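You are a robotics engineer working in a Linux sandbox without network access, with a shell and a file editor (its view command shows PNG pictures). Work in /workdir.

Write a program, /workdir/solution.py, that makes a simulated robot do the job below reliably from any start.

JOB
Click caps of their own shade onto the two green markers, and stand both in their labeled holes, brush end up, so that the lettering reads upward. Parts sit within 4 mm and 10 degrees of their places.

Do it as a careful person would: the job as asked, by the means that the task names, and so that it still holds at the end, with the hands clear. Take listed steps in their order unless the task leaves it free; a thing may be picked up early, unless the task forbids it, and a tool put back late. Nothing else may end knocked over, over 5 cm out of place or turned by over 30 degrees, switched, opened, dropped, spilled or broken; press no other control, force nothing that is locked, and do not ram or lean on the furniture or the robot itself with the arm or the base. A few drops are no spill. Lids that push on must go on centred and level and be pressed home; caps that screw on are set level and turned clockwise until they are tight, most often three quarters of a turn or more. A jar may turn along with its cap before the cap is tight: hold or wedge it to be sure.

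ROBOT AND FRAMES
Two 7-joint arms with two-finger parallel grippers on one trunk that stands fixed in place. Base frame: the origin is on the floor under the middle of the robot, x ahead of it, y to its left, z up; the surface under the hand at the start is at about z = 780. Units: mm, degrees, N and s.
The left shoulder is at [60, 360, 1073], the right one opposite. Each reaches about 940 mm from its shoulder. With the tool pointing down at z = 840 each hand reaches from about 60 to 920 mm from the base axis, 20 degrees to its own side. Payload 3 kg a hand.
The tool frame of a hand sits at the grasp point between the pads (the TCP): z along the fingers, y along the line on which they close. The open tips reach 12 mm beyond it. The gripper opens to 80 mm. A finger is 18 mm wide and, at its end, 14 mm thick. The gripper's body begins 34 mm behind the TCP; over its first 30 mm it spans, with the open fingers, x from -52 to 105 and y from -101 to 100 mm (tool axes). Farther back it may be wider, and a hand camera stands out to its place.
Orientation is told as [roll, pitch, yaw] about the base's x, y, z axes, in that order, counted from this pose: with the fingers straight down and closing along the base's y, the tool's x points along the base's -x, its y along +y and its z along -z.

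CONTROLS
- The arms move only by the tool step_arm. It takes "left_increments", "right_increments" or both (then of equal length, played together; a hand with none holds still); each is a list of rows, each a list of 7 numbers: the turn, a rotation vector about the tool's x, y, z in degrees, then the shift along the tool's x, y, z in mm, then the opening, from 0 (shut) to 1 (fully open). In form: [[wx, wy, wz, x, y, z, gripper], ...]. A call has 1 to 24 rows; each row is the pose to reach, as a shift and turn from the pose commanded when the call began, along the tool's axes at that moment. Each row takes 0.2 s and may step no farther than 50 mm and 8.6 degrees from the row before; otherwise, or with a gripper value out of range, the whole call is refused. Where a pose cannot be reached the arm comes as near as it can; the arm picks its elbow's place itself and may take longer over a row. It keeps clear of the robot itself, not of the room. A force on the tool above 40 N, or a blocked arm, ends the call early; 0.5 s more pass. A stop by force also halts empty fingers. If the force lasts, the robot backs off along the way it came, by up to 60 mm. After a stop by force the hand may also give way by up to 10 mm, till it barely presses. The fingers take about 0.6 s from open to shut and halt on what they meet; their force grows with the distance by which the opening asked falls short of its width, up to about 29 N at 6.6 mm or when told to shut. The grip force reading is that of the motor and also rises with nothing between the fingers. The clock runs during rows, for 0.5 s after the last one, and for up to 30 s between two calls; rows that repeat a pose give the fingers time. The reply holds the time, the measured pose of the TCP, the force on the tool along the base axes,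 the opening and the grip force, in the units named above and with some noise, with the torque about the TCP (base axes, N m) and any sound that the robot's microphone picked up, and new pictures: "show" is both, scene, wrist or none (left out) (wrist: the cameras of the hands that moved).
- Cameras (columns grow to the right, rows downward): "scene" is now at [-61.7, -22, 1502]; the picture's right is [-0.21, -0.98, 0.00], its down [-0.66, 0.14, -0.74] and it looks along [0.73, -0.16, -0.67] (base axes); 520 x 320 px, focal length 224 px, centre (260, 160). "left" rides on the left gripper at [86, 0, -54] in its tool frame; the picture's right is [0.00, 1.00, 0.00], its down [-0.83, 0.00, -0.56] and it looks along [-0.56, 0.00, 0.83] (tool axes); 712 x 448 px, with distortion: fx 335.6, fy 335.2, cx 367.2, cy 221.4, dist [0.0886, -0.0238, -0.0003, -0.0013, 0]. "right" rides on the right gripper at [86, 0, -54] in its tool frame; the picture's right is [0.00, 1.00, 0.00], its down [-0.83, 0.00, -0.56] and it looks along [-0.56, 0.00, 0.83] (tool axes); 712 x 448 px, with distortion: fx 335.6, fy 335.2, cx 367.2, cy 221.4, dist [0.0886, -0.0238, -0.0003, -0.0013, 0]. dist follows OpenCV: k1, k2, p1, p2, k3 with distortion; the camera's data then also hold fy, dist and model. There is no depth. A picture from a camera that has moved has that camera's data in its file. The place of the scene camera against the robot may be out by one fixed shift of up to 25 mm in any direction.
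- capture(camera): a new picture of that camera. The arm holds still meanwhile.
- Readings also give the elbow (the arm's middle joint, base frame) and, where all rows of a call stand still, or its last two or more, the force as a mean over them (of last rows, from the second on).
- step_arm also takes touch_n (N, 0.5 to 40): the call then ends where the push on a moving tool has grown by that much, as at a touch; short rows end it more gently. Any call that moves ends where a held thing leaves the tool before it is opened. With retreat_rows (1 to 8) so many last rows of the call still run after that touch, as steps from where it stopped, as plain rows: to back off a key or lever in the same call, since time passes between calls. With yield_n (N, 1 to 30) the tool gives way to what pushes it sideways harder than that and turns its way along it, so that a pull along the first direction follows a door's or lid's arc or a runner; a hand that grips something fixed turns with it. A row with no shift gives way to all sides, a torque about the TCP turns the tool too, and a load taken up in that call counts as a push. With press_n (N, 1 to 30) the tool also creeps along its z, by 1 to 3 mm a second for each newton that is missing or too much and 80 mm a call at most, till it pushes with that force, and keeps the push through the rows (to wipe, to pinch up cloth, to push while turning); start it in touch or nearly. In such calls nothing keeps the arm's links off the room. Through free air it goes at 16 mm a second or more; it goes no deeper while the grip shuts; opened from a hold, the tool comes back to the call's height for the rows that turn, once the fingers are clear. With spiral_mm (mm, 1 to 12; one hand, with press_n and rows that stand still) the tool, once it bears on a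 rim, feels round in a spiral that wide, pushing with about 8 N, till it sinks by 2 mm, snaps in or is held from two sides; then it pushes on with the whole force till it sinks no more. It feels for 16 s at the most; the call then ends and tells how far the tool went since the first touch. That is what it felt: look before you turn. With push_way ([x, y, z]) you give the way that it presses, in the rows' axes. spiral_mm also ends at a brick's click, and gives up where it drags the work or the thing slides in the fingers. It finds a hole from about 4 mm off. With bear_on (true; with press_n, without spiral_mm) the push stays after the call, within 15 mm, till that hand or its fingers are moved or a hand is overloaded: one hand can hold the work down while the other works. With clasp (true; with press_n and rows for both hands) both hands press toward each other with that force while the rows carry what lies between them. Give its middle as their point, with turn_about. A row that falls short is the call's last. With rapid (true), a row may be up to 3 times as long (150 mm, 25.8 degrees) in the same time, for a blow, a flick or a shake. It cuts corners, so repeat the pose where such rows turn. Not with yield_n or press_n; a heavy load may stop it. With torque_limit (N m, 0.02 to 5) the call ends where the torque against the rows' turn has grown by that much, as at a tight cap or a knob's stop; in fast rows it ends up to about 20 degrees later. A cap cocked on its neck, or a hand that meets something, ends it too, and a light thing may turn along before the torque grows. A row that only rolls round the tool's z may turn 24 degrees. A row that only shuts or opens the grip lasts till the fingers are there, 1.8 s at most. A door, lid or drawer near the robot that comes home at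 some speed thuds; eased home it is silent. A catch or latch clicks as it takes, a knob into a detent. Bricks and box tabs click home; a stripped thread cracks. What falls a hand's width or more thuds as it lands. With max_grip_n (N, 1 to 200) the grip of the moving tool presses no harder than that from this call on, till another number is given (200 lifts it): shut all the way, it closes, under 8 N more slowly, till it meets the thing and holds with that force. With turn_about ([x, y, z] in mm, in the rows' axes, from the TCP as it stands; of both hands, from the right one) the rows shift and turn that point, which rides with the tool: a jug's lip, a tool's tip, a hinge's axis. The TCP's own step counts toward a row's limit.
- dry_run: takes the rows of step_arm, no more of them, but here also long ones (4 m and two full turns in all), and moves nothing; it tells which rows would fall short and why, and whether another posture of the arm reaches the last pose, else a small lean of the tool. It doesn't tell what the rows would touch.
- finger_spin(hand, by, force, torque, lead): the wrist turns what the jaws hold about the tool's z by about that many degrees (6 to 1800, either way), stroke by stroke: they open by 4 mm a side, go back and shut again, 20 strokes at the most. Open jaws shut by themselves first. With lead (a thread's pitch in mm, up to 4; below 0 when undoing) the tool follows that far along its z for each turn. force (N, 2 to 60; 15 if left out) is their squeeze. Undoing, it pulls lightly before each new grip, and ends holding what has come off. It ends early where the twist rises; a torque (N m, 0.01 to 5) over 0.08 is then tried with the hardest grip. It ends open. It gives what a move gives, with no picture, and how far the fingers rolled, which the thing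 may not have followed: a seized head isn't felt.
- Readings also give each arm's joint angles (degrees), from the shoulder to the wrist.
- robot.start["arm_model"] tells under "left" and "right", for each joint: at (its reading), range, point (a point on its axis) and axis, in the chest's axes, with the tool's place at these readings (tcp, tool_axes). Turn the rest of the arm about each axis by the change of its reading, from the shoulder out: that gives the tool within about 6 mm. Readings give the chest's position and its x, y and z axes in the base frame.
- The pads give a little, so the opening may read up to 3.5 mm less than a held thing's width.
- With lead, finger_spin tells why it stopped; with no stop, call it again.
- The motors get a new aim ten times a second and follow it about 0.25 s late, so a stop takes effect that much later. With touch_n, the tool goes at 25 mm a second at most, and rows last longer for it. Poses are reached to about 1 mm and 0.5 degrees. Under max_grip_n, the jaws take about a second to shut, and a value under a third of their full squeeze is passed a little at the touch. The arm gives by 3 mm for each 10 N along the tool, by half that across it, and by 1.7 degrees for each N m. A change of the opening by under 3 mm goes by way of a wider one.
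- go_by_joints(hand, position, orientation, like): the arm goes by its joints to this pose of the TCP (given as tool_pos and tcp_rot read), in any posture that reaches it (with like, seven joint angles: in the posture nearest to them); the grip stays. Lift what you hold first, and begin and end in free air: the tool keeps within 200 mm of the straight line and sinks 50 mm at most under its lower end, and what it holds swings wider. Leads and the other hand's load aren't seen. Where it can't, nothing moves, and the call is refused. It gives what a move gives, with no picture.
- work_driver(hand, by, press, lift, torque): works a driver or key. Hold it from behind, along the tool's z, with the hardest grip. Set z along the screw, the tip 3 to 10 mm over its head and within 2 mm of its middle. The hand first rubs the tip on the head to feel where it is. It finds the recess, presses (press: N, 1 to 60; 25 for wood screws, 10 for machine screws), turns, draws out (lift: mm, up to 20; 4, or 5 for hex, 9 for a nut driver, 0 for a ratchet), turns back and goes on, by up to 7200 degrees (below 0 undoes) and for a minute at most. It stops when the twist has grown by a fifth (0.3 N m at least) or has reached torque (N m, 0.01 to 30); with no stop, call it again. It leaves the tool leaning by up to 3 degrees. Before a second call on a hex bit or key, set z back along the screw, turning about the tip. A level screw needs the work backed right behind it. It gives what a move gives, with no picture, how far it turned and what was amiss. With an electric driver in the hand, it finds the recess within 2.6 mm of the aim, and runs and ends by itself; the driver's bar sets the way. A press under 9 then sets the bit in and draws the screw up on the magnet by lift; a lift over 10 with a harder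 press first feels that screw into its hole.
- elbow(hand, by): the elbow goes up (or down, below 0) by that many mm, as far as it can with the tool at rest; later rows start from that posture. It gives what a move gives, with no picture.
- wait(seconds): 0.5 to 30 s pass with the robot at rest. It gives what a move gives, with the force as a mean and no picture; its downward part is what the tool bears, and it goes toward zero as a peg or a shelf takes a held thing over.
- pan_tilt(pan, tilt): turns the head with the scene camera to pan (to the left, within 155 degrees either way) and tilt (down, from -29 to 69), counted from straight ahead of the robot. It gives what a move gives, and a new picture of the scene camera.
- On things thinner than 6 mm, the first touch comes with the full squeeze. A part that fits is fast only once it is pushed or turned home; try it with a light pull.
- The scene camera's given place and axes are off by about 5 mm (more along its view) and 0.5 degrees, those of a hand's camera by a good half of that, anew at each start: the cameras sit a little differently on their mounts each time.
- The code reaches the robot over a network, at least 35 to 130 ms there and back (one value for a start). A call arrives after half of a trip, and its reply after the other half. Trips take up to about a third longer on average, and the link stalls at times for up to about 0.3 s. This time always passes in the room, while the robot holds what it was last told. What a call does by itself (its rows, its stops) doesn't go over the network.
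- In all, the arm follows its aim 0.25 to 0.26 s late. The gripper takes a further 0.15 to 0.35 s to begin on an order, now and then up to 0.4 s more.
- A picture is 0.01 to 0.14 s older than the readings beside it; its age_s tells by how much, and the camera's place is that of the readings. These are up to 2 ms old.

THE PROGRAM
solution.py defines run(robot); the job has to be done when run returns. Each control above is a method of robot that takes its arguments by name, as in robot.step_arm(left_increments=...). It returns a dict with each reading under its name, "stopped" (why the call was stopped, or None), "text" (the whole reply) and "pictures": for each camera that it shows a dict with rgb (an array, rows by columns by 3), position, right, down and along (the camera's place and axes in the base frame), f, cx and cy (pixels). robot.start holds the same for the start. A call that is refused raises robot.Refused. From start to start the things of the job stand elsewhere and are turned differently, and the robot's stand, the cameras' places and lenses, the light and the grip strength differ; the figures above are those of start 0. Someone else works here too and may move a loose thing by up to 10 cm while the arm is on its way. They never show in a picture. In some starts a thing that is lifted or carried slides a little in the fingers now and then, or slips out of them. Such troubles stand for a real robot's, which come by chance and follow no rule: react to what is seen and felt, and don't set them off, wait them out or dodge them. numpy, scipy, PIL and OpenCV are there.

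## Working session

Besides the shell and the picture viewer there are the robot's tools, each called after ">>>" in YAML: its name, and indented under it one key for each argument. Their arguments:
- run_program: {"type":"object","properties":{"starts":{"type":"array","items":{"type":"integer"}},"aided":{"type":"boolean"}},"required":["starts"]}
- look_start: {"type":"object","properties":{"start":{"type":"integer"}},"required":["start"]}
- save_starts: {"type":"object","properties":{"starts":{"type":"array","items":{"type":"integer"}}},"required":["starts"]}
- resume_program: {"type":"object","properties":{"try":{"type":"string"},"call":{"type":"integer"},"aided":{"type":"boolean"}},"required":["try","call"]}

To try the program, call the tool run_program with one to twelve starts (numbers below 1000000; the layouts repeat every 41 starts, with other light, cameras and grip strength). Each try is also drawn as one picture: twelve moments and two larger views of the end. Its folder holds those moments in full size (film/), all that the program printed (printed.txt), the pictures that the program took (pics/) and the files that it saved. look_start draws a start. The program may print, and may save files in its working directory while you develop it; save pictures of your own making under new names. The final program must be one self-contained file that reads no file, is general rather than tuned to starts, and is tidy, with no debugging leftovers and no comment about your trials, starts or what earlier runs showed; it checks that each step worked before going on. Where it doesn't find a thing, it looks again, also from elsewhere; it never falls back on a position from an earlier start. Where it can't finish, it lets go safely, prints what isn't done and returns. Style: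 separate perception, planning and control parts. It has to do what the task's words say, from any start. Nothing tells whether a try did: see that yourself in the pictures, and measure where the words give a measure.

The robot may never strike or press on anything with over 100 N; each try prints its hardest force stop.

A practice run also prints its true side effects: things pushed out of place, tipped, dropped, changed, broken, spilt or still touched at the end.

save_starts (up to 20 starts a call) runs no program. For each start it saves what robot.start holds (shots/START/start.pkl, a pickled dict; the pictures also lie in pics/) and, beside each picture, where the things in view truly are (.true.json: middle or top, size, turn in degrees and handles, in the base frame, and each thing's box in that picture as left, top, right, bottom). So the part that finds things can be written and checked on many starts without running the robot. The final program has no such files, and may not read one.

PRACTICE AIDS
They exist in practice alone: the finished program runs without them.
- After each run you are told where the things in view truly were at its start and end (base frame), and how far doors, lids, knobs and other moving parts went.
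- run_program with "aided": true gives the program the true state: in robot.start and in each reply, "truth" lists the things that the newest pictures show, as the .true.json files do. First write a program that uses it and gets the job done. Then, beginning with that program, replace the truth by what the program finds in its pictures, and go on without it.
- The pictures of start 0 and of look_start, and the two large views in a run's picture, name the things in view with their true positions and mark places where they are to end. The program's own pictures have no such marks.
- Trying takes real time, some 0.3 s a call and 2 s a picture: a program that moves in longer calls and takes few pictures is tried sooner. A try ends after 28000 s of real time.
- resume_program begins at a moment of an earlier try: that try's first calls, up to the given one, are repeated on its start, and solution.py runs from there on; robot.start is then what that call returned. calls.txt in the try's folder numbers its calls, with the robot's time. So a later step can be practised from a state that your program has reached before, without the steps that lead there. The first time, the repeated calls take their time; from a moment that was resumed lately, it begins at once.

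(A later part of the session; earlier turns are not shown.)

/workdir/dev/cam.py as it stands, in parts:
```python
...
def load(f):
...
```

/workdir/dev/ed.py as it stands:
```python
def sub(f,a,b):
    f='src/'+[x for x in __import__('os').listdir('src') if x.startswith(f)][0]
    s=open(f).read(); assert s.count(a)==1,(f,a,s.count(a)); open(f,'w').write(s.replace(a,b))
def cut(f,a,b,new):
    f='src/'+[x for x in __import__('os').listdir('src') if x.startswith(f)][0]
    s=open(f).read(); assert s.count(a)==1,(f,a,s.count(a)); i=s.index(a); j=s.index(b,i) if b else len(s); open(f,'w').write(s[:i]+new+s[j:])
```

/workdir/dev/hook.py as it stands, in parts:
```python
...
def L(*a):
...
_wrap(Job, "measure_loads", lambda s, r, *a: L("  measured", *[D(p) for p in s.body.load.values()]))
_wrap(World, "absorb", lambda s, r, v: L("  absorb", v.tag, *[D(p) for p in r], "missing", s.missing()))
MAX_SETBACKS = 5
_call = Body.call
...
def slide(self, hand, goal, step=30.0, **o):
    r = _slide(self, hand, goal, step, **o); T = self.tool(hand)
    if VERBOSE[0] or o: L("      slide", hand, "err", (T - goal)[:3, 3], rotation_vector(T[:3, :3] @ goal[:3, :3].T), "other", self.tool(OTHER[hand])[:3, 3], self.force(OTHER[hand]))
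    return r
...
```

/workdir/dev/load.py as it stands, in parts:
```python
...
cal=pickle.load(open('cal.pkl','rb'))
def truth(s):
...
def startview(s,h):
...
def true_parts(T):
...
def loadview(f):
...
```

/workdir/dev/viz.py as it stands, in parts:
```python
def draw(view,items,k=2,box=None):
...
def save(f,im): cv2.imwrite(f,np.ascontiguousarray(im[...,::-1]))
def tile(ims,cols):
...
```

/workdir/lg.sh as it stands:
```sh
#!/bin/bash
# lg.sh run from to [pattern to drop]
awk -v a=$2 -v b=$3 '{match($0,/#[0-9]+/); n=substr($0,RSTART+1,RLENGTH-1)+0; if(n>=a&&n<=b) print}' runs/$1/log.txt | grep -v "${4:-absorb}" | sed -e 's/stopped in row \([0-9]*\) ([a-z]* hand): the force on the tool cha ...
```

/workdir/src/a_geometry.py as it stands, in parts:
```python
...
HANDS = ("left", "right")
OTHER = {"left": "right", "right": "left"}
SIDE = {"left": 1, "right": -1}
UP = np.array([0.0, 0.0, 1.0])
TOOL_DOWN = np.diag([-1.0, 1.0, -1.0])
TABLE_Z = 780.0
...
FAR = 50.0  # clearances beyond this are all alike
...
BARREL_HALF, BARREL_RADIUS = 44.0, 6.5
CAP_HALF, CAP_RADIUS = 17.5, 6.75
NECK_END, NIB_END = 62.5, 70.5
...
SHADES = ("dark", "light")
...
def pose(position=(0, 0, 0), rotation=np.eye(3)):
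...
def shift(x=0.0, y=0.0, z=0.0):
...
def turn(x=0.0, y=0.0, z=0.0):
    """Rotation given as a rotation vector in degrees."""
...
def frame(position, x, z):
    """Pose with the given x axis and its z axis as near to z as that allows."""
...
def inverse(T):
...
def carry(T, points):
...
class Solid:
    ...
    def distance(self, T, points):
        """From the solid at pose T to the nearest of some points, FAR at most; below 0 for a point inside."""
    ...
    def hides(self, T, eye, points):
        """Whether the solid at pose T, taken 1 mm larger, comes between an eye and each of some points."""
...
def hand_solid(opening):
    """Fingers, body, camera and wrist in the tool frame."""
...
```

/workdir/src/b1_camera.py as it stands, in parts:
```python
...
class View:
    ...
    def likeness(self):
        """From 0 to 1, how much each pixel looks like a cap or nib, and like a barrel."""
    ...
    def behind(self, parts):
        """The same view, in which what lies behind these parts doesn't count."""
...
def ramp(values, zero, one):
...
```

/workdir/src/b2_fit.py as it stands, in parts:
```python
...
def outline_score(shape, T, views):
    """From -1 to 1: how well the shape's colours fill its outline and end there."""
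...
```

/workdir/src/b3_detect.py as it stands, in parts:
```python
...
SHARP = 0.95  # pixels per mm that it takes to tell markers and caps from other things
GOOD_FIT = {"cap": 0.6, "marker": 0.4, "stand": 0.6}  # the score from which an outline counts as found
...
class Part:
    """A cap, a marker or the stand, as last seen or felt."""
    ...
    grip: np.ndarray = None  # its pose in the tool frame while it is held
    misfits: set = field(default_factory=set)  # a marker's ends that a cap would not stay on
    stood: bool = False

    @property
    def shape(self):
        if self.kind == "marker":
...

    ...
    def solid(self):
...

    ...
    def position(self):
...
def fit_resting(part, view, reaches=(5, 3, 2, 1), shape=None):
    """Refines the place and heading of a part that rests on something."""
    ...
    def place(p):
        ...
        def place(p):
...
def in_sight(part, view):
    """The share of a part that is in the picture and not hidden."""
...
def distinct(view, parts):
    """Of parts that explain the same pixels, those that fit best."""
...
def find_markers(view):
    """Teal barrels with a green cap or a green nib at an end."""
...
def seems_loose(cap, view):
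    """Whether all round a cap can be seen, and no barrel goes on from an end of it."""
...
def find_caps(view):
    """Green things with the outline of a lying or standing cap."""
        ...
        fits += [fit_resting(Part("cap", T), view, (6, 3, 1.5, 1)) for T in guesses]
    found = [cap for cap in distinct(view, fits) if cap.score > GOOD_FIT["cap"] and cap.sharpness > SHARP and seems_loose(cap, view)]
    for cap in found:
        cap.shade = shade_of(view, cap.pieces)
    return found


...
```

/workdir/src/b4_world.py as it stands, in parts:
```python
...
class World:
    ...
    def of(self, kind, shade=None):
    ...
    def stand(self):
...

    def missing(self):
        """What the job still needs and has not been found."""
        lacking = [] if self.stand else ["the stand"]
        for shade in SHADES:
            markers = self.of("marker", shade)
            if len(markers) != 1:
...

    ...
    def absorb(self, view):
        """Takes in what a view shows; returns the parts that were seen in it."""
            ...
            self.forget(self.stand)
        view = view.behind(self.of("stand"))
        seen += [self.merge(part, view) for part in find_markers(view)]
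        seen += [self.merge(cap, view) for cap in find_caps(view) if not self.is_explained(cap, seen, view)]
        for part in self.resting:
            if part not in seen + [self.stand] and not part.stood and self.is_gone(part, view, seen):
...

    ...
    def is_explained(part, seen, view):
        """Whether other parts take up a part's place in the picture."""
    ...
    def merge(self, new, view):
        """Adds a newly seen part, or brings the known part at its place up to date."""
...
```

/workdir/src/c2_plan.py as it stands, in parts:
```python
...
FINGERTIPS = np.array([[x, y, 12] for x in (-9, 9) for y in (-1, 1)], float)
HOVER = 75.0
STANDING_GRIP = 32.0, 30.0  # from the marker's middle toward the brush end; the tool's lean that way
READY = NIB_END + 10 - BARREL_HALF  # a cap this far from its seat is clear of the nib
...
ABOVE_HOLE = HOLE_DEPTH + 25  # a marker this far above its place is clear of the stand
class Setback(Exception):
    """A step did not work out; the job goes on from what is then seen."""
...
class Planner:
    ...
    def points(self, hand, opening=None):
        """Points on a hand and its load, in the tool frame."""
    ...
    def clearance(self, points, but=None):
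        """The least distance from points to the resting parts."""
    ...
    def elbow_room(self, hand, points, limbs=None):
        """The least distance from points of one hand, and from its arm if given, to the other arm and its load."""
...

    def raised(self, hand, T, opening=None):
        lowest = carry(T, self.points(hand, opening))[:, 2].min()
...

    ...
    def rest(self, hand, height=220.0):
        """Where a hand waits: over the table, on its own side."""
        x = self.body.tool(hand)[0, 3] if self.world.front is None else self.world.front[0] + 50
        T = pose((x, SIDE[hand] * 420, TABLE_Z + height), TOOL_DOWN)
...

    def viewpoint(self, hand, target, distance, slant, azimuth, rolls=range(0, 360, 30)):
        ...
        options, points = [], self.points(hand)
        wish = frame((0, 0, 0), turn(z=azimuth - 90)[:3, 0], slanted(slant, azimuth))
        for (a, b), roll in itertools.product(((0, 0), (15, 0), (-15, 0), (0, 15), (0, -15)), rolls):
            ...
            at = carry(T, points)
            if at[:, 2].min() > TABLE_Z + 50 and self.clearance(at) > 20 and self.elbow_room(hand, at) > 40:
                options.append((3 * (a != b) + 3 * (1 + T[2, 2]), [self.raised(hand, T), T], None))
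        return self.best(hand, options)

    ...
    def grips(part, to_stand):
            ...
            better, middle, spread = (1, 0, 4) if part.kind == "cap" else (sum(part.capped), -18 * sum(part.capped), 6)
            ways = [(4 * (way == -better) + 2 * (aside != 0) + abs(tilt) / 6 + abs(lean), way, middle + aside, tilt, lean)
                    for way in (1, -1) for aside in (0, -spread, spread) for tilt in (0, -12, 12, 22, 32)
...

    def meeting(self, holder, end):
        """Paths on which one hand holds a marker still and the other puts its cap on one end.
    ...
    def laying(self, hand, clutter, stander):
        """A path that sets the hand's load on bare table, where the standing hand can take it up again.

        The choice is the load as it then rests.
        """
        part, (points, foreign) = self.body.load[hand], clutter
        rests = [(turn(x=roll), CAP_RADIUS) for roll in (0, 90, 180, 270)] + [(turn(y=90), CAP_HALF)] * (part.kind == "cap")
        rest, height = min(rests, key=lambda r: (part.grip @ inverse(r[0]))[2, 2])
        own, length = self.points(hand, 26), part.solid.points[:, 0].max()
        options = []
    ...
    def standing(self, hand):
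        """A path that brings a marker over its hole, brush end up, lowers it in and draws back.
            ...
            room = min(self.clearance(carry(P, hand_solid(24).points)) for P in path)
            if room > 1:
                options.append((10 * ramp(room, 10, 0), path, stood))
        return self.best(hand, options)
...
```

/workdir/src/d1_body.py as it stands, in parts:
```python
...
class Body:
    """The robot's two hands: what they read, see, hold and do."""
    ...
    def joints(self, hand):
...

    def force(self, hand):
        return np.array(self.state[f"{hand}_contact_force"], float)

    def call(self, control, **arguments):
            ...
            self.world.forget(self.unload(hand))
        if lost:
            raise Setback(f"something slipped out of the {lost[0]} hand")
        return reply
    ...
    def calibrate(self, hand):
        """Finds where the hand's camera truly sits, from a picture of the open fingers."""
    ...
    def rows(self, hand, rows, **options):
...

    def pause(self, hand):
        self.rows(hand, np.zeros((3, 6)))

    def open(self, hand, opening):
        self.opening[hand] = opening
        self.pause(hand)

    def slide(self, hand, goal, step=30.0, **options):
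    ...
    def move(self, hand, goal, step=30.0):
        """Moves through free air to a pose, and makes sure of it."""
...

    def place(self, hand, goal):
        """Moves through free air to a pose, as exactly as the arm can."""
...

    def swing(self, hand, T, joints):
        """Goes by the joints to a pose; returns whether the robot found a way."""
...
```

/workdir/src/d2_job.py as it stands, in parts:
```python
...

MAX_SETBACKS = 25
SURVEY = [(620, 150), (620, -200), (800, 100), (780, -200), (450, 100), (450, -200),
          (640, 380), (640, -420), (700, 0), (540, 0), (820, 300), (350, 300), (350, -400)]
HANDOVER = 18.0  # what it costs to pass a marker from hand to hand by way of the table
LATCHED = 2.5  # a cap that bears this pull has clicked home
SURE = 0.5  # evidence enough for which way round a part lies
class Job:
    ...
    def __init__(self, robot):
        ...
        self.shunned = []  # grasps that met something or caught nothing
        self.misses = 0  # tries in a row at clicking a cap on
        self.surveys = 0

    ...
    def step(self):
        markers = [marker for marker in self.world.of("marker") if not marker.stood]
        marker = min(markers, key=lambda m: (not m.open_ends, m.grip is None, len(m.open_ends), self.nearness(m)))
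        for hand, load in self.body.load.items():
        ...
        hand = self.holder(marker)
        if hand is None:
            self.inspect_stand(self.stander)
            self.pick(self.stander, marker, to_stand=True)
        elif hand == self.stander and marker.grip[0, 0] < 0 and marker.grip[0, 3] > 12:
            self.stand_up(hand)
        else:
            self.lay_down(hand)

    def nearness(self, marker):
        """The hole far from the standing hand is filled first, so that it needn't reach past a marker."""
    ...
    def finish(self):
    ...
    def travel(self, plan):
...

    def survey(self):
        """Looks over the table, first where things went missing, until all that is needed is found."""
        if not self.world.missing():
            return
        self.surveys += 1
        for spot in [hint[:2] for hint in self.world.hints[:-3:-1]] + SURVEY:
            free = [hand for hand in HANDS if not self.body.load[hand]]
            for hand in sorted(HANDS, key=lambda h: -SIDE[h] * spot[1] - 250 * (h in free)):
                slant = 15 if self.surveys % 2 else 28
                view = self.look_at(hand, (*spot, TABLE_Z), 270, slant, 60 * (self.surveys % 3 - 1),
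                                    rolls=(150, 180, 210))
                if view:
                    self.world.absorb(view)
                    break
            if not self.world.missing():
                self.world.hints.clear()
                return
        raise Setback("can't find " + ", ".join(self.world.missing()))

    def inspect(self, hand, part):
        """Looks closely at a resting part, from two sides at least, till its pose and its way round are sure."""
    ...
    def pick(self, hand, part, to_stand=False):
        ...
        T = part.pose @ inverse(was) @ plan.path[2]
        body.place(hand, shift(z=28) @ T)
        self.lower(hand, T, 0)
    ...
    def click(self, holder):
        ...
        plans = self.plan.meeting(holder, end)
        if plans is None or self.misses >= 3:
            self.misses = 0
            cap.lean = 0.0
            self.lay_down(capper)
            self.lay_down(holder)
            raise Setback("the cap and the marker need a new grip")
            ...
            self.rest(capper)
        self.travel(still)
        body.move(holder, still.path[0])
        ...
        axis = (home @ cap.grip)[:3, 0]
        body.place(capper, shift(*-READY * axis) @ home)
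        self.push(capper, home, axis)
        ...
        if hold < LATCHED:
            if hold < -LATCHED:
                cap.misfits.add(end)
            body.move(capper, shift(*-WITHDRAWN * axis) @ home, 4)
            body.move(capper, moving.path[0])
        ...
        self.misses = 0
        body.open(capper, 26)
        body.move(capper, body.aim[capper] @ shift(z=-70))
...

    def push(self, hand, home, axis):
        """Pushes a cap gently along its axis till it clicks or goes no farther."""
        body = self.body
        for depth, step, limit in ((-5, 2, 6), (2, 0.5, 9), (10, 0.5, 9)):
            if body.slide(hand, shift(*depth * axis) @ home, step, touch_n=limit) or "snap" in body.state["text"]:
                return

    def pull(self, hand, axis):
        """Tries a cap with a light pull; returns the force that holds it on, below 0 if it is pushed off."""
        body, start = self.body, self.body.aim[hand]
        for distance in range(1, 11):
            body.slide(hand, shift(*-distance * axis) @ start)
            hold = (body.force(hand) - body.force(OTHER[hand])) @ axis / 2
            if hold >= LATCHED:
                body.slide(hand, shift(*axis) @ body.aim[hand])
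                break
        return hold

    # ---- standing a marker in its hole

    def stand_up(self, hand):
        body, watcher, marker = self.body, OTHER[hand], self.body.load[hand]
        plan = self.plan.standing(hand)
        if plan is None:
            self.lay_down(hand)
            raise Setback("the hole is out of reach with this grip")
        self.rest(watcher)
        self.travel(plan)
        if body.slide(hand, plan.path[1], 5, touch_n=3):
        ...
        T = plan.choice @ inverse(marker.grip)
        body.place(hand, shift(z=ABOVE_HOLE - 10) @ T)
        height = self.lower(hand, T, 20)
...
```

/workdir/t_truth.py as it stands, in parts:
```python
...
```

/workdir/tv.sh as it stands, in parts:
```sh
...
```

View /workdir/v/r.png

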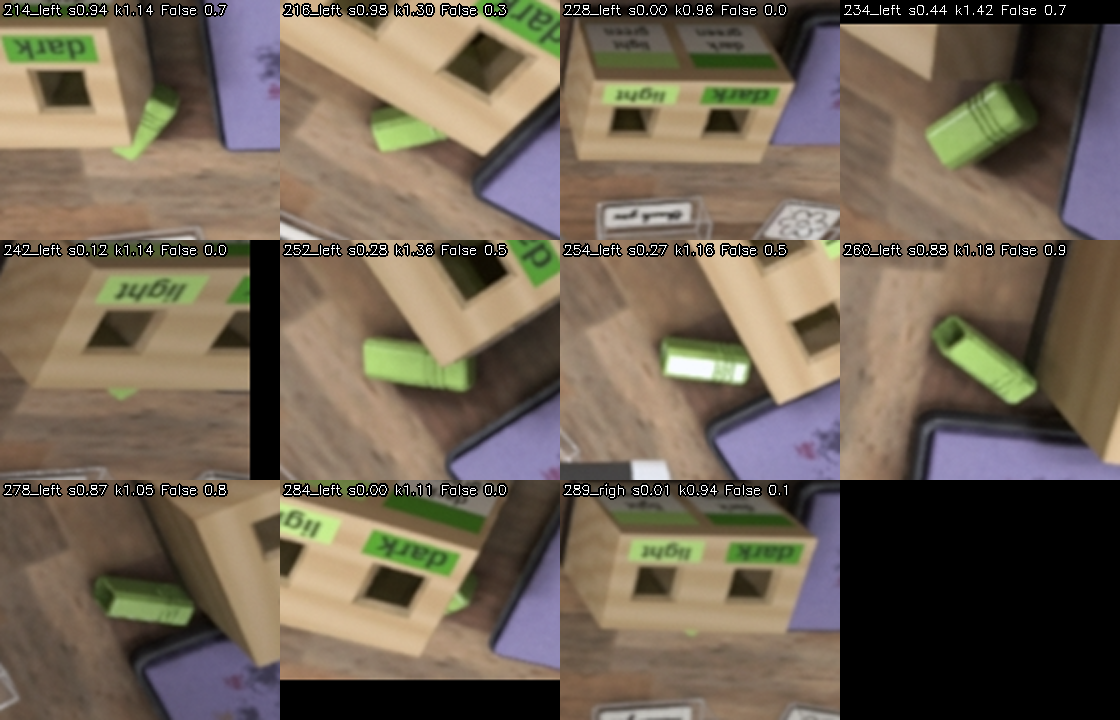

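```bash
cd /workdir && ./lg.sh 022_start6 285 319 "measured <\|inspected" | cut -c1-200;  OMP_NUM_THREADS=1 python3 t_truth.py 022_start6 283 319 "dark green marker"; OMP_NUM_THREADS=1 python3 t_truth.py 022_start44 213 289 "brush tip" | cut -c1-150 | awk 'NR%3==1'; cat t_plan.py
```

```text
[564s #285] fit_held dark marker [25.8 0. 26.2] a-150.0 b0.0 -> s0.85 [25.7 -0.1 27.2] a-149.8 b0.2>
[574s #291] step_arm left [511.5, 242.3, 939.2] F [0.8, 1.2, 0.1] w 12.2 TOUCH []
[574s #291] slide left err [ 1.4 -0.6 28.3] [-0.2 -0.3 0.3] other [ 422.8 149.5 1011.9] [-0.2 0.2 0.3]
[576s #293] inspect_stand right
[588s #299] absorb v299_right_inspect_stand missing []
[595s #301] absorb v301_right_inspect_stand <dark stand [510.5 212.8 826. ] h90 c[] s0.81 l0.00> missing []
[595s #301] !! SETBACK in stand_up the marker did not go down its hole
[595s #301] stand_up left
[610s #305] step_arm left [510.5, 243.7, 966.1] F [0.5, 0.6, 0.6] w 12.2
[610s #305] slide left err [-0.2 0.3 0.2] [ 0.3 -0. -0.1] other [ 420.6 -420.3 999.5] [-0.1 -0.4 0.1]
[614s #308] fit_held dark marker [25.7 -0.1 27.2] a-149.8 b0.2 -> s0.81 [25.8 -0. 26.9] a-149.7 b0.1>
[623s #311] step_arm left [510.8, 242.7, 910.3] F [0.0, 0.3, -0.6] w 12.2
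[623s #311] slide left err [ 0.1 -0.3 -0.6] [-0.3 -0.1 -0.2] other [ 413.3 175.3 1018.9] [-1. -0.1 -0.8]
[625s #312] step_arm left [510.4, 242.8, 905.0] F [0.2, 0.5, 0.1] w 12.2 TOUCH []
[625s #312] slide left err [-0.3 -0.2 20.1] [-0.3 -0.1 -0.2] other [ 413.3 175.3 1018.8] [ 0. -0.3 0. ]
[637s #319] finish
[637s #319] END real 832 cpu 104 undone []
284_right_stand_up [('dark marker', [509, 233, 944], 0)]
285_left_stand_up [('dark marker', [509, 232, 944], 0)]
299_right_inspect_stand [('dark marker', [407, 420, 981], 60)]
301_right_inspect_stand [('dark marker', [407, 420, 981], 60)]
307_right_stand_up [('dark marker', [511, 234, 945], 0)]
308_left_stand_up [('dark marker', [511, 234, 945], 0)]
316_right_stand_up [('dark marker', [511, 233, 884], 0)]
214_left_survey [('light brush cap', [604, 245, 787], 90)]
222_left_survey []
231_right_survey [('dark brush cap', [420, 30, 787], 90)]
240_left_survey [('light brush cap', [604, 245, 787], 90)]
246_left_survey [('dark brush cap', [420, 30, 787], 90)]
254_left_survey [('light brush cap', [604, 245, 787], 90)]
263_right_survey [('light brush cap', [604, 245, 787], 90)]
272_left_survey [('dark brush cap', [420, 30, 787], 90)]
280_left_survey [('dark brush cap', [420, 30, 787], 90)]
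287_right_survey [('light brush cap', [604, 245, 787], 90), ('dark brush cap', [420, 30, 787], 90)]
exec(open('dev/load.py').read())
class Fake: pass
def put(job,h,T,q,w=None):
    s=job.body.state; s[h+'_tool_pos']=T[:3,3]; s[h+'_tcp_rot']=tool_angles(T); s[h+'_joint angles']=q
    if w is not None: s[h+'_grip_width']=w
    if job.body.load[h]: job.body.load[h].pose=T@job.body.load[h].grip
def go(job,pl,what):
    if pl is None: print('   NONE',what); return False
    try: n=len(job.plan.route(pl.hand,pl.joints))
    except Setback as e: n='X'
    if V or n not in(1,2) or pl.cost>15: print('  ',what,pl.hand,round(pl.cost,1),'stops',n,pl.joints.round(),pl.path[-1][:3,3].round(),tool_angles(pl.path[-1]).round())
    put(job,pl.hand,pl.path[0],pl.joints); return True
def pick(job,h,p,**k):
    go(job,job.plan.rest(OTHER[h]),'rest')
    pl=job.plan.grasp(h,p,**k)
    if not go(job,pl,'grasp '+p.kind): return False
    p.grip=squared(inverse(pl.path[2])@p.pose); job.body.load[h]=p; put(job,h,pl.path[0],pl.joints,13); return True
V=len(sys.argv)>3
for s in range(int(sys.argv[1]),int(sys.argv[2])):
    t0=time.time()
    r=Fake(); r.start=pickle.load(open(f'shots/{s}/start.pkl','rb')); job=Job(r); w=job.world; w.parts=true_parts(truth(s))
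    job.body.mount={h:cal[s,h][0] for h in HANDS}; job.body.lens={h:startview(s,h) for h in HANDS}; w.front=w.stand.position*[1,1,0]+[-140,0,TABLE_Z]
    print(s,w.stand.position,w.missing())
    for sh in SHADES:
        m=w.of('marker',sh)[0]
        while m.open_ends:
            ch=[(job.ease(h,m)+job.ease(OTHER[h],c),h,k) for h in HANDS for k,c in enumerate(w.of('cap',sh))]
            c,h,k=min(ch)
            if job.holder(m): c,h,k=min(x for x in ch if x[1]==job.holder(m))
            if not np.isfinite(c): print('   no assignment',sh,ch,[x.position for x in w.of('cap',sh)],m.position); break
            cap=w.of('cap',sh)[k]
            if not job.holder(m): pick(job,h,m)
            pick(job,OTHER[h],cap)
            pl=job.plan.meeting(h); e=pl[0].choice if pl else m.open_ends[0]
            if pl is None: print('   NO MEETING',m.grip,cap.grip)
            else: go(job,job.plan.rest(OTHER[h]),'rest'); go(job,pl[0],'still'); go(job,pl[1],'moving'); V and print('      ',[(c,T[:3,3].round()) for c,T in pl[1].choice[1]])
            w.parts.remove(job.body.unload(OTHER[h])); m.capped.add(e); go(job,job.plan.rest(OTHER[h]),'rest')
        h=job.holder(m)
        if h:
            g=np.mgrid[200:900:5,-500:500:5].reshape(2,-1).T; g=np.c_[g,np.full(len(g),780)]
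            pl=job.plan.laying(h,(g,np.zeros(len(g),bool)),'left'); go(job,pl,'lay'); job.body.unload(h); m.pose=pl.choice.pose
    for sh in SHADES[::-1]:
        m=w.of('marker',sh)[0]
        if m.open_ends or not pick(job,'left',m,to_stand=True): continue
        pl=job.plan.standing('left')
        if go(job,pl,'stand'):
            put(job,'left',pl.path[1],pl.joints)
            across=job.body.tool('left')[:3,1]; target=(m.position+w.hole(sh)[:3,3])/2
            go(job,job.plan.watching('right'),'watch')
            m.pose=pl.choice; m.stood=True
        job.body.unload('left')
    print('   t',round(time.time()-t0,1))
```

```bash
cd /workdir && cat > t_x.py <<'E'
exec(open('dev/load.py').read())
ims=[]
c=np.array([604,245,787.])
for t in ('234','252','254'):
    f=glob.glob(f'runs/022_start44/v{t}*.pkl')[0]
    v,d=loadview(f); v=v.behind([p for p in d['P'] if p.grip is not None])
    st=[p for p in d['P'] if p.kind=='stand']; vb=v.behind(st); print(st[0].position,d['tools']['left'][:3,3],d['pic'].get('age_s'))
    p0=Part('cap',shift(*c)@turn(z=3)); print(outline_score(p0.shape,p0.pose,[vb]))
    p=fit_resting(copy.copy(p0),vb); print(p.position,p.score)
    v2=copy.copy(vb); v2.rgb=np.dstack([v.likeness["teal"]*0,v.likeness['green']*255,v.likeness['teal']*255])
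    ims+=[draw(vb,[(p.shape,p0.pose),(st[0].shape,st[0].pose)],2.5,(400,300)),draw(v2,[(p.shape,p.pose)],2.5,(400,300))]
save('v/r.png',tile(ims[::2]+ims[1::2],3))
E
OMP_NUM_THREADS=1 python3 t_x.py
```

```text
[559.8 211.8 826. ] [591.  406.6 962.9] 0.13
0.08757317
[604.9 244.7 787. ] 0.44495857
[559.8 211.8 826. ] [544.9 323.5 970.9] 0.11
0.10861082
[603.4 244.4 787. ] 0.27909186
[559.8 211.8 826. ] [618.6 150.8 971.2] 0.104
0.09204612
[602.9 243.2 787. ] 0.26655746
```

View /workdir/v/r.png

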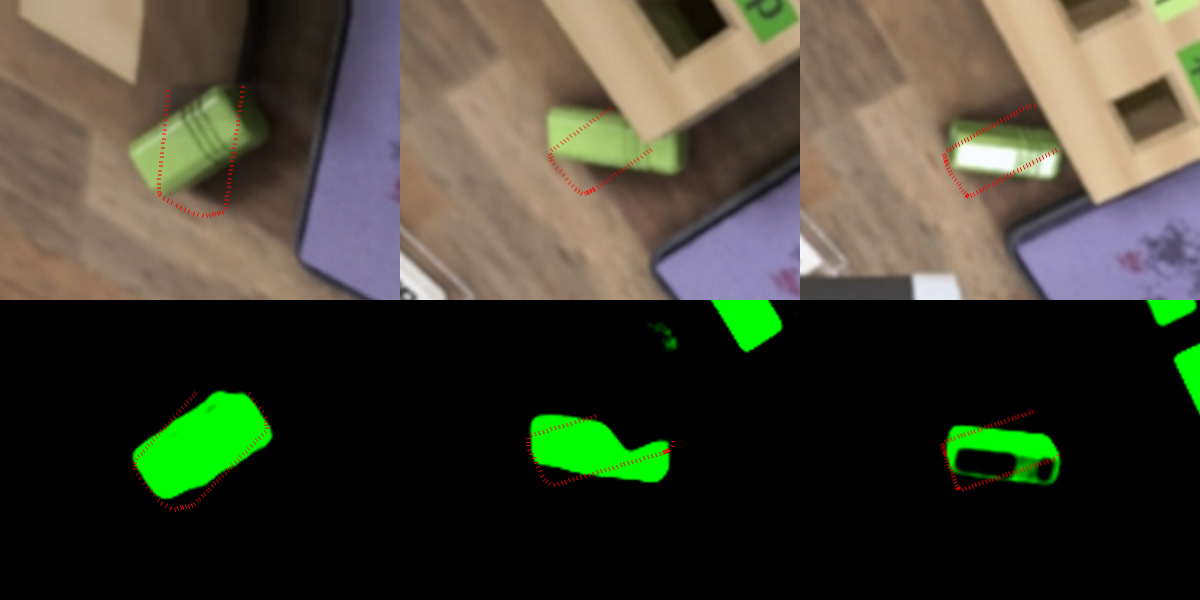

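```bash
cd /workdir && cat > t_pairs.py <<'E'
exec(open('t_plan.py').read().split("V=len")[0])
s=25; r=Fake(); r.start=pickle.load(open(f'shots/{s}/start.pkl','rb')); job=Job(r); w=job.world; w.parts=true_parts(truth(s))
job.body.mount={h:cal[s,h][0] for h in HANDS}; job.body.lens={h:startview(s,h) for h in HANDS}; w.front=w.stand.position*[1,1,0]+[-140,0,TABLE_Z]
job.body.state['left_grip_width']=job.body.state['right_grip_width']=13
def grip(way,offset,tilt): return inverse(frame([offset,0,0],[way,0,0],-UP)@turn(y=tilt)@shift(z=-6.5))
caps={'up':inverse(frame([0,0,9.5],[1,0,0],-UP))@turn(y=90),'c+0':grip(1,0,0),'c-0':grip(-1,0,0),'c+22':grip(1,0,22),'c-22':grip(-1,0,22),'c+-12':grip(1,0,-12),'c--12':grip(-1,0,-12)}
print(' '*22,*[f'{k:>6}' for k in caps])
cases=[(way,off,tilt) for way in (1,-1) for off in (18,0) for tilt in (-12,0,22)]
for way,off,tilt in cases[int(sys.argv[1])::2]:
    row=[]
    for k,g in caps.items():
        m=Part('marker',np.eye(4),{-1},grip=grip(way,off,tilt)); c=Part('cap',np.eye(4),grip=g); job.body.load={'right':m,'left':c}
        pl=job.plan.meeting('right',1); row.append(f'{pl[0].cost:6.1f}' if pl else '     -')
    print(f'way{way:3} off{off:3} tilt{tilt:4}',*row,flush=True)
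E
(OMP_NUM_THREADS=1 python3 t_pairs.py 0 > v/p0.txt & OMP_NUM_THREADS=1 python3 t_pairs.py 1 > v/p1.txt; wait); cat v/p0.txt v/p1.txt | sort -u
```

```text
                           up    c+0    c-0   c+22   c-22  c+-12  c--12
way  1 off  0 tilt   0      -    7.6    5.3    6.5   13.8   14.3    5.0
way  1 off  0 tilt  22    7.2    5.5    6.5    7.9   14.6   13.0    6.1
way  1 off  0 tilt -12      -   14.0   12.3   14.5   13.8   14.0   12.8
way  1 off 18 tilt   0      -    7.8    5.6    7.0   12.5   12.1    5.4
way  1 off 18 tilt  22    6.8    6.0    6.9    9.0   12.8   11.4    6.8
way  1 off 18 tilt -12      -   11.6   10.0   12.0   12.9   11.6   10.6
way -1 off  0 tilt   0    9.6    3.9    6.2    5.6   12.6   10.6    7.3
way -1 off  0 tilt  22   16.3   11.4   15.0   15.1   13.8   11.1   15.3
way -1 off  0 tilt -12   10.8    3.7    6.0    6.2   12.3   11.0    7.4
way -1 off 18 tilt   0    9.1    4.2    6.7    6.4   11.5    8.4    7.9
way -1 off 18 tilt  22   16.7   10.6   13.4   13.2   12.5   10.8   13.2
way -1 off 18 tilt -12   10.5    4.2    6.1    6.9   10.7    9.1    7.4
```

```bash
cd /workdir && cp -r src old/src_22 && python3 - <<'E'
exec(open('dev/ed.py').read())
# body
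cut('d1','    def place(self','    def swing(self','')
sub('d1','''    def pause(self, hand):
        self.rows(hand, np.zeros((3, 6)))

    def open(self, hand, opening):
        self.opening[hand] = opening
        self.pause(hand)
''','''    def open(self, hand, opening):
        self.opening[hand] = opening
        self.rows(hand, np.zeros((3, 6)))
''')
sub('d1','''    def force(self, hand):
        return np.array(self.state[f"{hand}_contact_force"], float)
''','''    def mutual_force(self, hand):
        """The force on a hand from the other, when the two touch nothing else."""
        return np.subtract(self.state[f"{hand}_contact_force"], self.state[f"{OTHER[hand]}_contact_force"]) / 2
''')
sub('d1','''        if lost:
            raise''','''            self.open(hand, 32)
        if lost:
            raise''')
sub('d2','body.place(hand, shift(z=28) @ T)','body.move(hand, shift(z=28) @ T, 12)')
sub('d2','body.place(capper, shift(*-READY * axis) @ home)','body.move(capper, shift(*-READY * axis) @ home, 12)')
sub('d2','body.place(hand, shift(z=ABOVE_HOLE - 10) @ T)','body.move(hand, shift(z=ABOVE_HOLE - 10) @ T, 4)')
cut('d2','    def push(self','    # ---- standing a marker','''    def push(self, hand, home, axis):
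        """Feels a cap onto the marker, giving way to the sides, till it clicks or goes no farther."""
        body, aside = self.body, np.zeros(3)
        if body.slide(hand, shift(*(BARREL_HALF - NECK_END) * axis) @ home, 2, touch_n=4):
            return
        for depth in np.arange(BARREL_HALF - NECK_END + 3, 12, 1.5):
            body.slide(hand, shift(*(depth * axis + aside)) @ home)
            force = body.mutual_force(hand)
            if "snap" in body.state["text"] or -force @ axis > FIRMEST_PUSH:
                return
            across = force - force @ axis * axis
            aside += 0.2 * across * (np.linalg.norm(across) > 1)

    def pull(self, hand, axis):
        """Tries a cap with a light pull; returns the force that holds it on, below 0 if it is pushed off."""
        body = self.body
        hold = body.mutual_force(hand) @ axis
        for _ in range(7):
            body.slide(hand, shift(*min(hold / 3, -1) * axis) @ body.aim[hand])
            hold = body.mutual_force(hand) @ axis
            if hold >= LATCHED:
                body.slide(hand, shift(*axis) @ body.aim[hand])
                break
        return hold

''')
sub('d2','LATCHED = 2.5','FIRMEST_PUSH = 15.0\nLATCHED = 2.5')
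cut('d2','        if plans is None or self.misses','        self.travel(still)','''        if plans is None or cap.misses >= 3:
            self.lay_down(capper)
            if not cap.upright:
                self.lay_down(holder)
            raise Setback("the cap needs a new grip")
        still, moving = plans
        if self.plan.is_in_the_way(still):
            self.rest(capper)
''')
sub('d2','''            if hold < -LATCHED:
                cap.misfits.add(end)
''','''            cap.misses += 1
            if hold < -LATCHED:
                cap.misfits.add(end)
''')
sub('d2','''        self.misses = 0
        body.open(capper''','''        body.open(capper''')
sub('d2','''            if not cap.upright:
                self.lay_down(holder)''','''            if not held_upright:
                self.lay_down(holder)''')
sub('d2','''            self.lay_down(capper)
            if not held''','''            held_upright, cap.misses, cap.lean = abs(cap.grip[2, 0]) > 0.7, 0, 0.0
            self.lay_down(capper)
            if not held''')
sub('b3','''    misfits: set''','''    misses: int = 0  # how often a cap has failed to click on
    misfits: set''')
cut('d2','MAX_SETBACKS = 25','SURVEY =','MAX_STEPS = 80\n')
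sub('d2','''HANDOVER =''','''SURVEY_LOOKS = [(15, 0), (20, 180), (28, 90), (28, -90), (5, 0), (32, 0)]  # slant and azimuth, one for each round
HANDOVER =''')
cut('d2','        self.misses = 0  # tries','    @property\n    def stander','''        self.shades = list(SHADES)  # of the markers that can still be worked on

    # ---- the course of the job

    def run(self):
        for view in [self.body.calibrate(hand) for hand in HANDS]:
            self.world.absorb(view)
        for _ in range(MAX_STEPS):
            if not set(self.undone()) & set(self.shades):
                break
            try:
                self.survey() if self.world.missing(self.shades) else self.step()
            except (Setback, self.body.robot.Refused) as setback:
                print("Setback:", setback)
        self.finish()

    def undone(self):
        return [shade for shade in SHADES if not any(marker.stood for marker in self.world.of("marker", shade))]

''')
sub('d2','''if not marker.stood]
        marker = min''','''if not marker.stood and marker.shade in self.shades]
        marker = min''')
cut('d2','''        if hand is None:
            self.inspect_stand''','''    def nearness''','''        if hand is None:
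            self.inspect_stand(self.stander)
            return self.pick(self.stander, marker, to_stand=True)
        plan = hand == self.stander and self.plan.standing(hand)
        return self.stand_up(plan) if plan else self.lay_down(hand)

''')
cut('d2','    def stand_up(self','        self.rest(watcher)\n        self.travel(plan)','''    def stand_up(self, plan):
        body, hand = self.body, plan.hand
        watcher, marker = OTHER[hand], body.load[hand]
''')
cut('d2','    def survey(self','    def inspect(self','''    def survey(self):
        """Looks over the table, first where things went missing, till all that is needed is found.

        A marker whose parts aren't seen from any side is given up.
        """
        world = self.world
        for (slant, azimuth), spot in itertools.product(SURVEY_LOOKS, [hint[:2] for hint in world.hints[:-3:-1]] + SURVEY):
            rolls = range(0, 360, 30) if azimuth else (150, 180, 210)
            for hand in sorted(HANDS, key=lambda h: 250 * bool(self.body.load[h]) - SIDE[h] * spot[1]):
                view = self.look_at(hand, (*spot, TABLE_Z), 270, slant, azimuth, rolls=rolls)
                if view:
                    world.absorb(view)
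                    break
            if not world.missing(self.shades):
                return world.hints.clear()
        print("Not found:", ", ".join(world.missing(self.shades)))
        self.shades = [shade for shade in self.shades if not world.missing([shade])]

''')
sub('b4','''    def missing(self):
        """What the job still needs and has not been found."""''','''    def missing(self, shades):
        """What has not been found of the things that the markers of some shades need."""''')
sub('b4','for shade in SHADES:\n            markers','for shade in shades:\n            markers')
# detection beside the stand
sub('b4','''        view = view.behind(self.of("stand"))
        seen += [self.merge(part, view) for part in find_markers(view)]
        seen += [self.merge(cap, view) for cap in find_caps(view) if not self.is_explained(cap, seen, view)]
''','''        bare, view = view, view.behind(self.of("stand"))
        seen += [self.merge(part, view) for part in find_markers(view)]
        others = seen + [marker for marker in self.of("marker") if in_sight(marker, view) < 1]
        seen += [self.merge(cap, view) for cap in find_caps(view)
                 if seems_loose(cap, bare) and not self.is_explained(cap, others, view)]
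''')
sub('b3','''    found = [cap for cap in distinct(view, fits) if cap.score > GOOD_FIT["cap"] and cap.sharpness > SHARP and seems_loose(cap, view)]
''','''    found = [cap for cap in distinct(view, fits)
             if cap.score > GOOD_FIT["cap"] and cap.sharpness > SHARP and in_sight(cap, view) > 0.6]
''')
# planner
sub('c2','''            if at[:, 2].min() > TABLE_Z + 50 and self.clearance(at) > 20 and self.elbow_room(hand, at) > 40:
                options.append((3 * (a != b) + 3 * (1 + T[2, 2]), [self.raised(hand, T), T], None))''',
'''            if at[:, 2].min() > TABLE_Z + 50 and self.clearance(at) > 20 and self.elbow_room(hand, at) > 40:
                hidden = sum(stand.solid.hides(stand.pose, camera[:3, 3], around).mean() for stand in stands)
                options.append((3 * (a != b) + 3 * (1 + T[2, 2]) + 20 * hidden, [self.raised(hand, T), T], None))''')
sub('c2','''        wish = frame(''','''        around = target + np.array([[x, y, 0] for x in (-12, 12) for y in (-12, 12)])
        stands = [stand for stand in self.world.of("stand") if stand.solid.distance(stand.pose, around) > -5]
        wish = frame(''')
sub('c2','''stand.solid.distance(stand.pose, around) > -5]''','''math.dist(target[:2], stand.position[:2]) > 25]''')
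sub('c2','''math.dist(target[:2], stand.position[:2]) > 25]''','''np.linalg.norm((target - stand.position)[:2]) > 25]''')
sub('c2','self.world.front[0] + 50','self.world.front[0] - 10')
sub('c2','''    def raised(self''','''    def is_in_the_way(self, plan):
        """Whether the other arm is too near to where a plan begins."""
        limbs = self.arms[plan.hand].limbs(plan.joints[None])[0]
        return self.elbow_room(plan.hand, carry(plan.path[0], self.points(plan.hand)), limbs) < FAR

    def raised(self''')
cut('c2','''        rests = [(turn(x=roll), CAP_RADIUS)''','''        own, length''','''        rest, height = min((turn(x=roll) for roll in (0, 90, 180, 270)), key=lambda R: (part.grip @ R.T)[2, 2]), CAP_RADIUS
        if abs(part.grip[2, 0]) > 0.7 and part.kind == "cap":
            rest = turn(y=TOPPLING) @ pose(rotation=TOOL_DOWN @ part.grip[:3, :3])
            height = -carry(rest, part.solid.points)[:, 2].min()
''')
sub('c2','''        The choice is the load as it then rests.''','''        A cap that is held on end is set down leaning, so that it tips onto its side.
        The choice is the load as it is let go.''')
sub('c2','''HOVER = 75.0''','''HOVER = 75.0
TOPPLING = 38.0''')
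sub('c2','''            if room > 1:
                options.append((10 * ramp(room, 10, 0), path, stood))''','''            if room > 1 and T[2, 2] < -0.3 and T[2, 3] > middle[2, 3] + 12:
                options.append((10 * ramp(room, 10, 0), path, stood))''')
sub('c2','''ways = [(4 * (way == -better) +''','''ways = [(6 * (way == -better) +''')
E
sed -i 's/"missing", s.missing())/"missing", s.missing(SHADES))/; s/^MAX_SETBACKS = 5/MAX_STEPS = 45/; s/, self.force(OTHER\[hand\]))/, self.mutual_force(hand))/' dev/hook.py
python3 - <<'E'
s=open('/workdir/dev/hook.py').read()
s+='''_push = Job.push
def push(self, hand, home, axis):
    F = []; f = Body.mutual_force
    def mf(b, h):
        r = f(b, h); F.append(f"{r @ axis:.0f}/{np.linalg.norm(r - r @ axis * axis):.0f}"); return r
    Body.mutual_force = mf
    try: _push(self, hand, home, axis)
    finally: Body.mutual_force = f; L("  pushed", *F)
Job.push = push
'''
open('/workdir/dev/hook.py','w').write(s)
E
sed -i 's/w.missing())/w.missing(SHADES))/; s/pl=job.plan.meeting(h); e=pl\[0\].choice if pl else m.open_ends\[0\]/e=m.open_ends[0]; pl=job.plan.meeting(h,e)/' t_plan.py
cat > t_x.py <<'E'
exec(open('t_pairs.py').read().split("print(' '*22")[0])
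g=np.mgrid[200:900:5,-500:500:5].reshape(2,-1).T; g=np.c_[g,np.full(len(g),780)]
for gr in (caps['up'],caps['up']@turn(z=180),caps['c+0'],caps['c-22']):
    job.body.load={'right':None,'left':Part('cap',np.eye(4),grip=gr)}
    pl=job.plan.laying('left',(g,np.zeros(len(g),bool)),'left'); T=pl.path[1]
    print(T[:3,3],T[:3,0],T[:3,2],pl.choice.pose[:3,0],carry(T,hand_solid(26).points)[:,2].min(),pl.cost)
E
OMP_NUM_THREADS=1 python3 t_x.py; grep -n "missing" t_views.py t_sum.py tv.sh | head
```

```text
[575.8 192.  805.4] [-0.8  0.   0.6] [-0.6  0.  -0.8] [-0.6  0.  -0.8] 790.4349229846181 1.3476994697367897
[575.8 192.  805.4] [-0.8  0.   0.6] [-0.6  0.  -0.8] [ 0.6 -0.   0.8] 790.4349229846181 1.3476994697367897
[570.  192.  793.2] [-1.  0.  0.] [ 0.  0. -1.] [-1.  0.  0.] 781.25 0.9042471819177726
[572.4 192.  792.8] [-0.9  0.   0.4] [-0.4  0.  -0.9] [1. 0. 0.] 778.2790294591395 1.0206117498619207
```

```bash
cd /workdir && ls && wc -l src/*.py && cat mk.sh sm.sh lg.sh
```

```text
__pycache__
ba.pkl
ba.py
cal.pkl
crop.py
dev
fing.py
lg.sh
m1.py
m2.py
m3.py
m4.py
m5.py
mk.sh
mont.py
old
pics
raw.py
rows0.pkl
rows20.pkl
runs
shots
show.py
sm.sh
solution.py
src
start0
t_askew.py
t_cal.py
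t_capcrop.py
t_crop.py
t_crop2.py
t_det.py
t_fit.py
t_held.py
t_heldall.py
t_pairs.py
t_plan.py
t_sum.py
t_truth.py
t_views.py
t_wave.py
t_x.py
tab.py
tv.sh
v
  159 src/a_geometry.py
  162 src/b1_camera.py
  122 src/b2_fit.py
  322 src/b3_detect.py
   93 src/b4_world.py
   78 src/c1_arm.py
  307 src/c2_plan.py
  124 src/d1_body.py
  397 src/d2_job.py
 1764 total
#!/bin/bash
cd /workdir; cat src/*.py > solution.py; for f in "$@"; do cat dev/$f.py >> solution.py; done; python3 -m py_compile solution.py && wc -l solution.py
#!/bin/bash
# sm.sh run [from to]: the main events
./lg.sh $1 ${2:-0} ${3:-9999} "absorb\|  slide\|TOUCH\|force on the tool changed\|None \[\]\|measured <\|inspected" | sed -e 's/ s[-0-9.]* l[-0-9.]*//' -e 's/; the commanded pose is now the measured one//' | cut -c1-200
#!/bin/bash
# lg.sh run from to [pattern to drop]
awk -v a=$2 -v b=$3 '{match($0,/#[0-9]+/); n=substr($0,RSTART+1,RLENGTH-1)+0; if(n>=a&&n<=b) print}' runs/$1/log.txt | grep -v "${4:-absorb}" | sed -e 's/stopped in row \([0-9]*\) ([a-z]* hand): the force on the tool changed by as much as was asked; the commanded pose now lies on the row.s line, as far along as the tool got/TOUCH/' -e 's/  */ /g' -e 's/ up-\?0.00//g' -e 's/ None \[\]//' -e 's/fit_held <[^>]*grip\([^>]*\)> -> <\([a-z]* [a-z]*\)[^>]* \(s[-0-9.]*\) l[^>]*grip/fit_held \2 \1 -> \3 /' | cut -c1-260
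```

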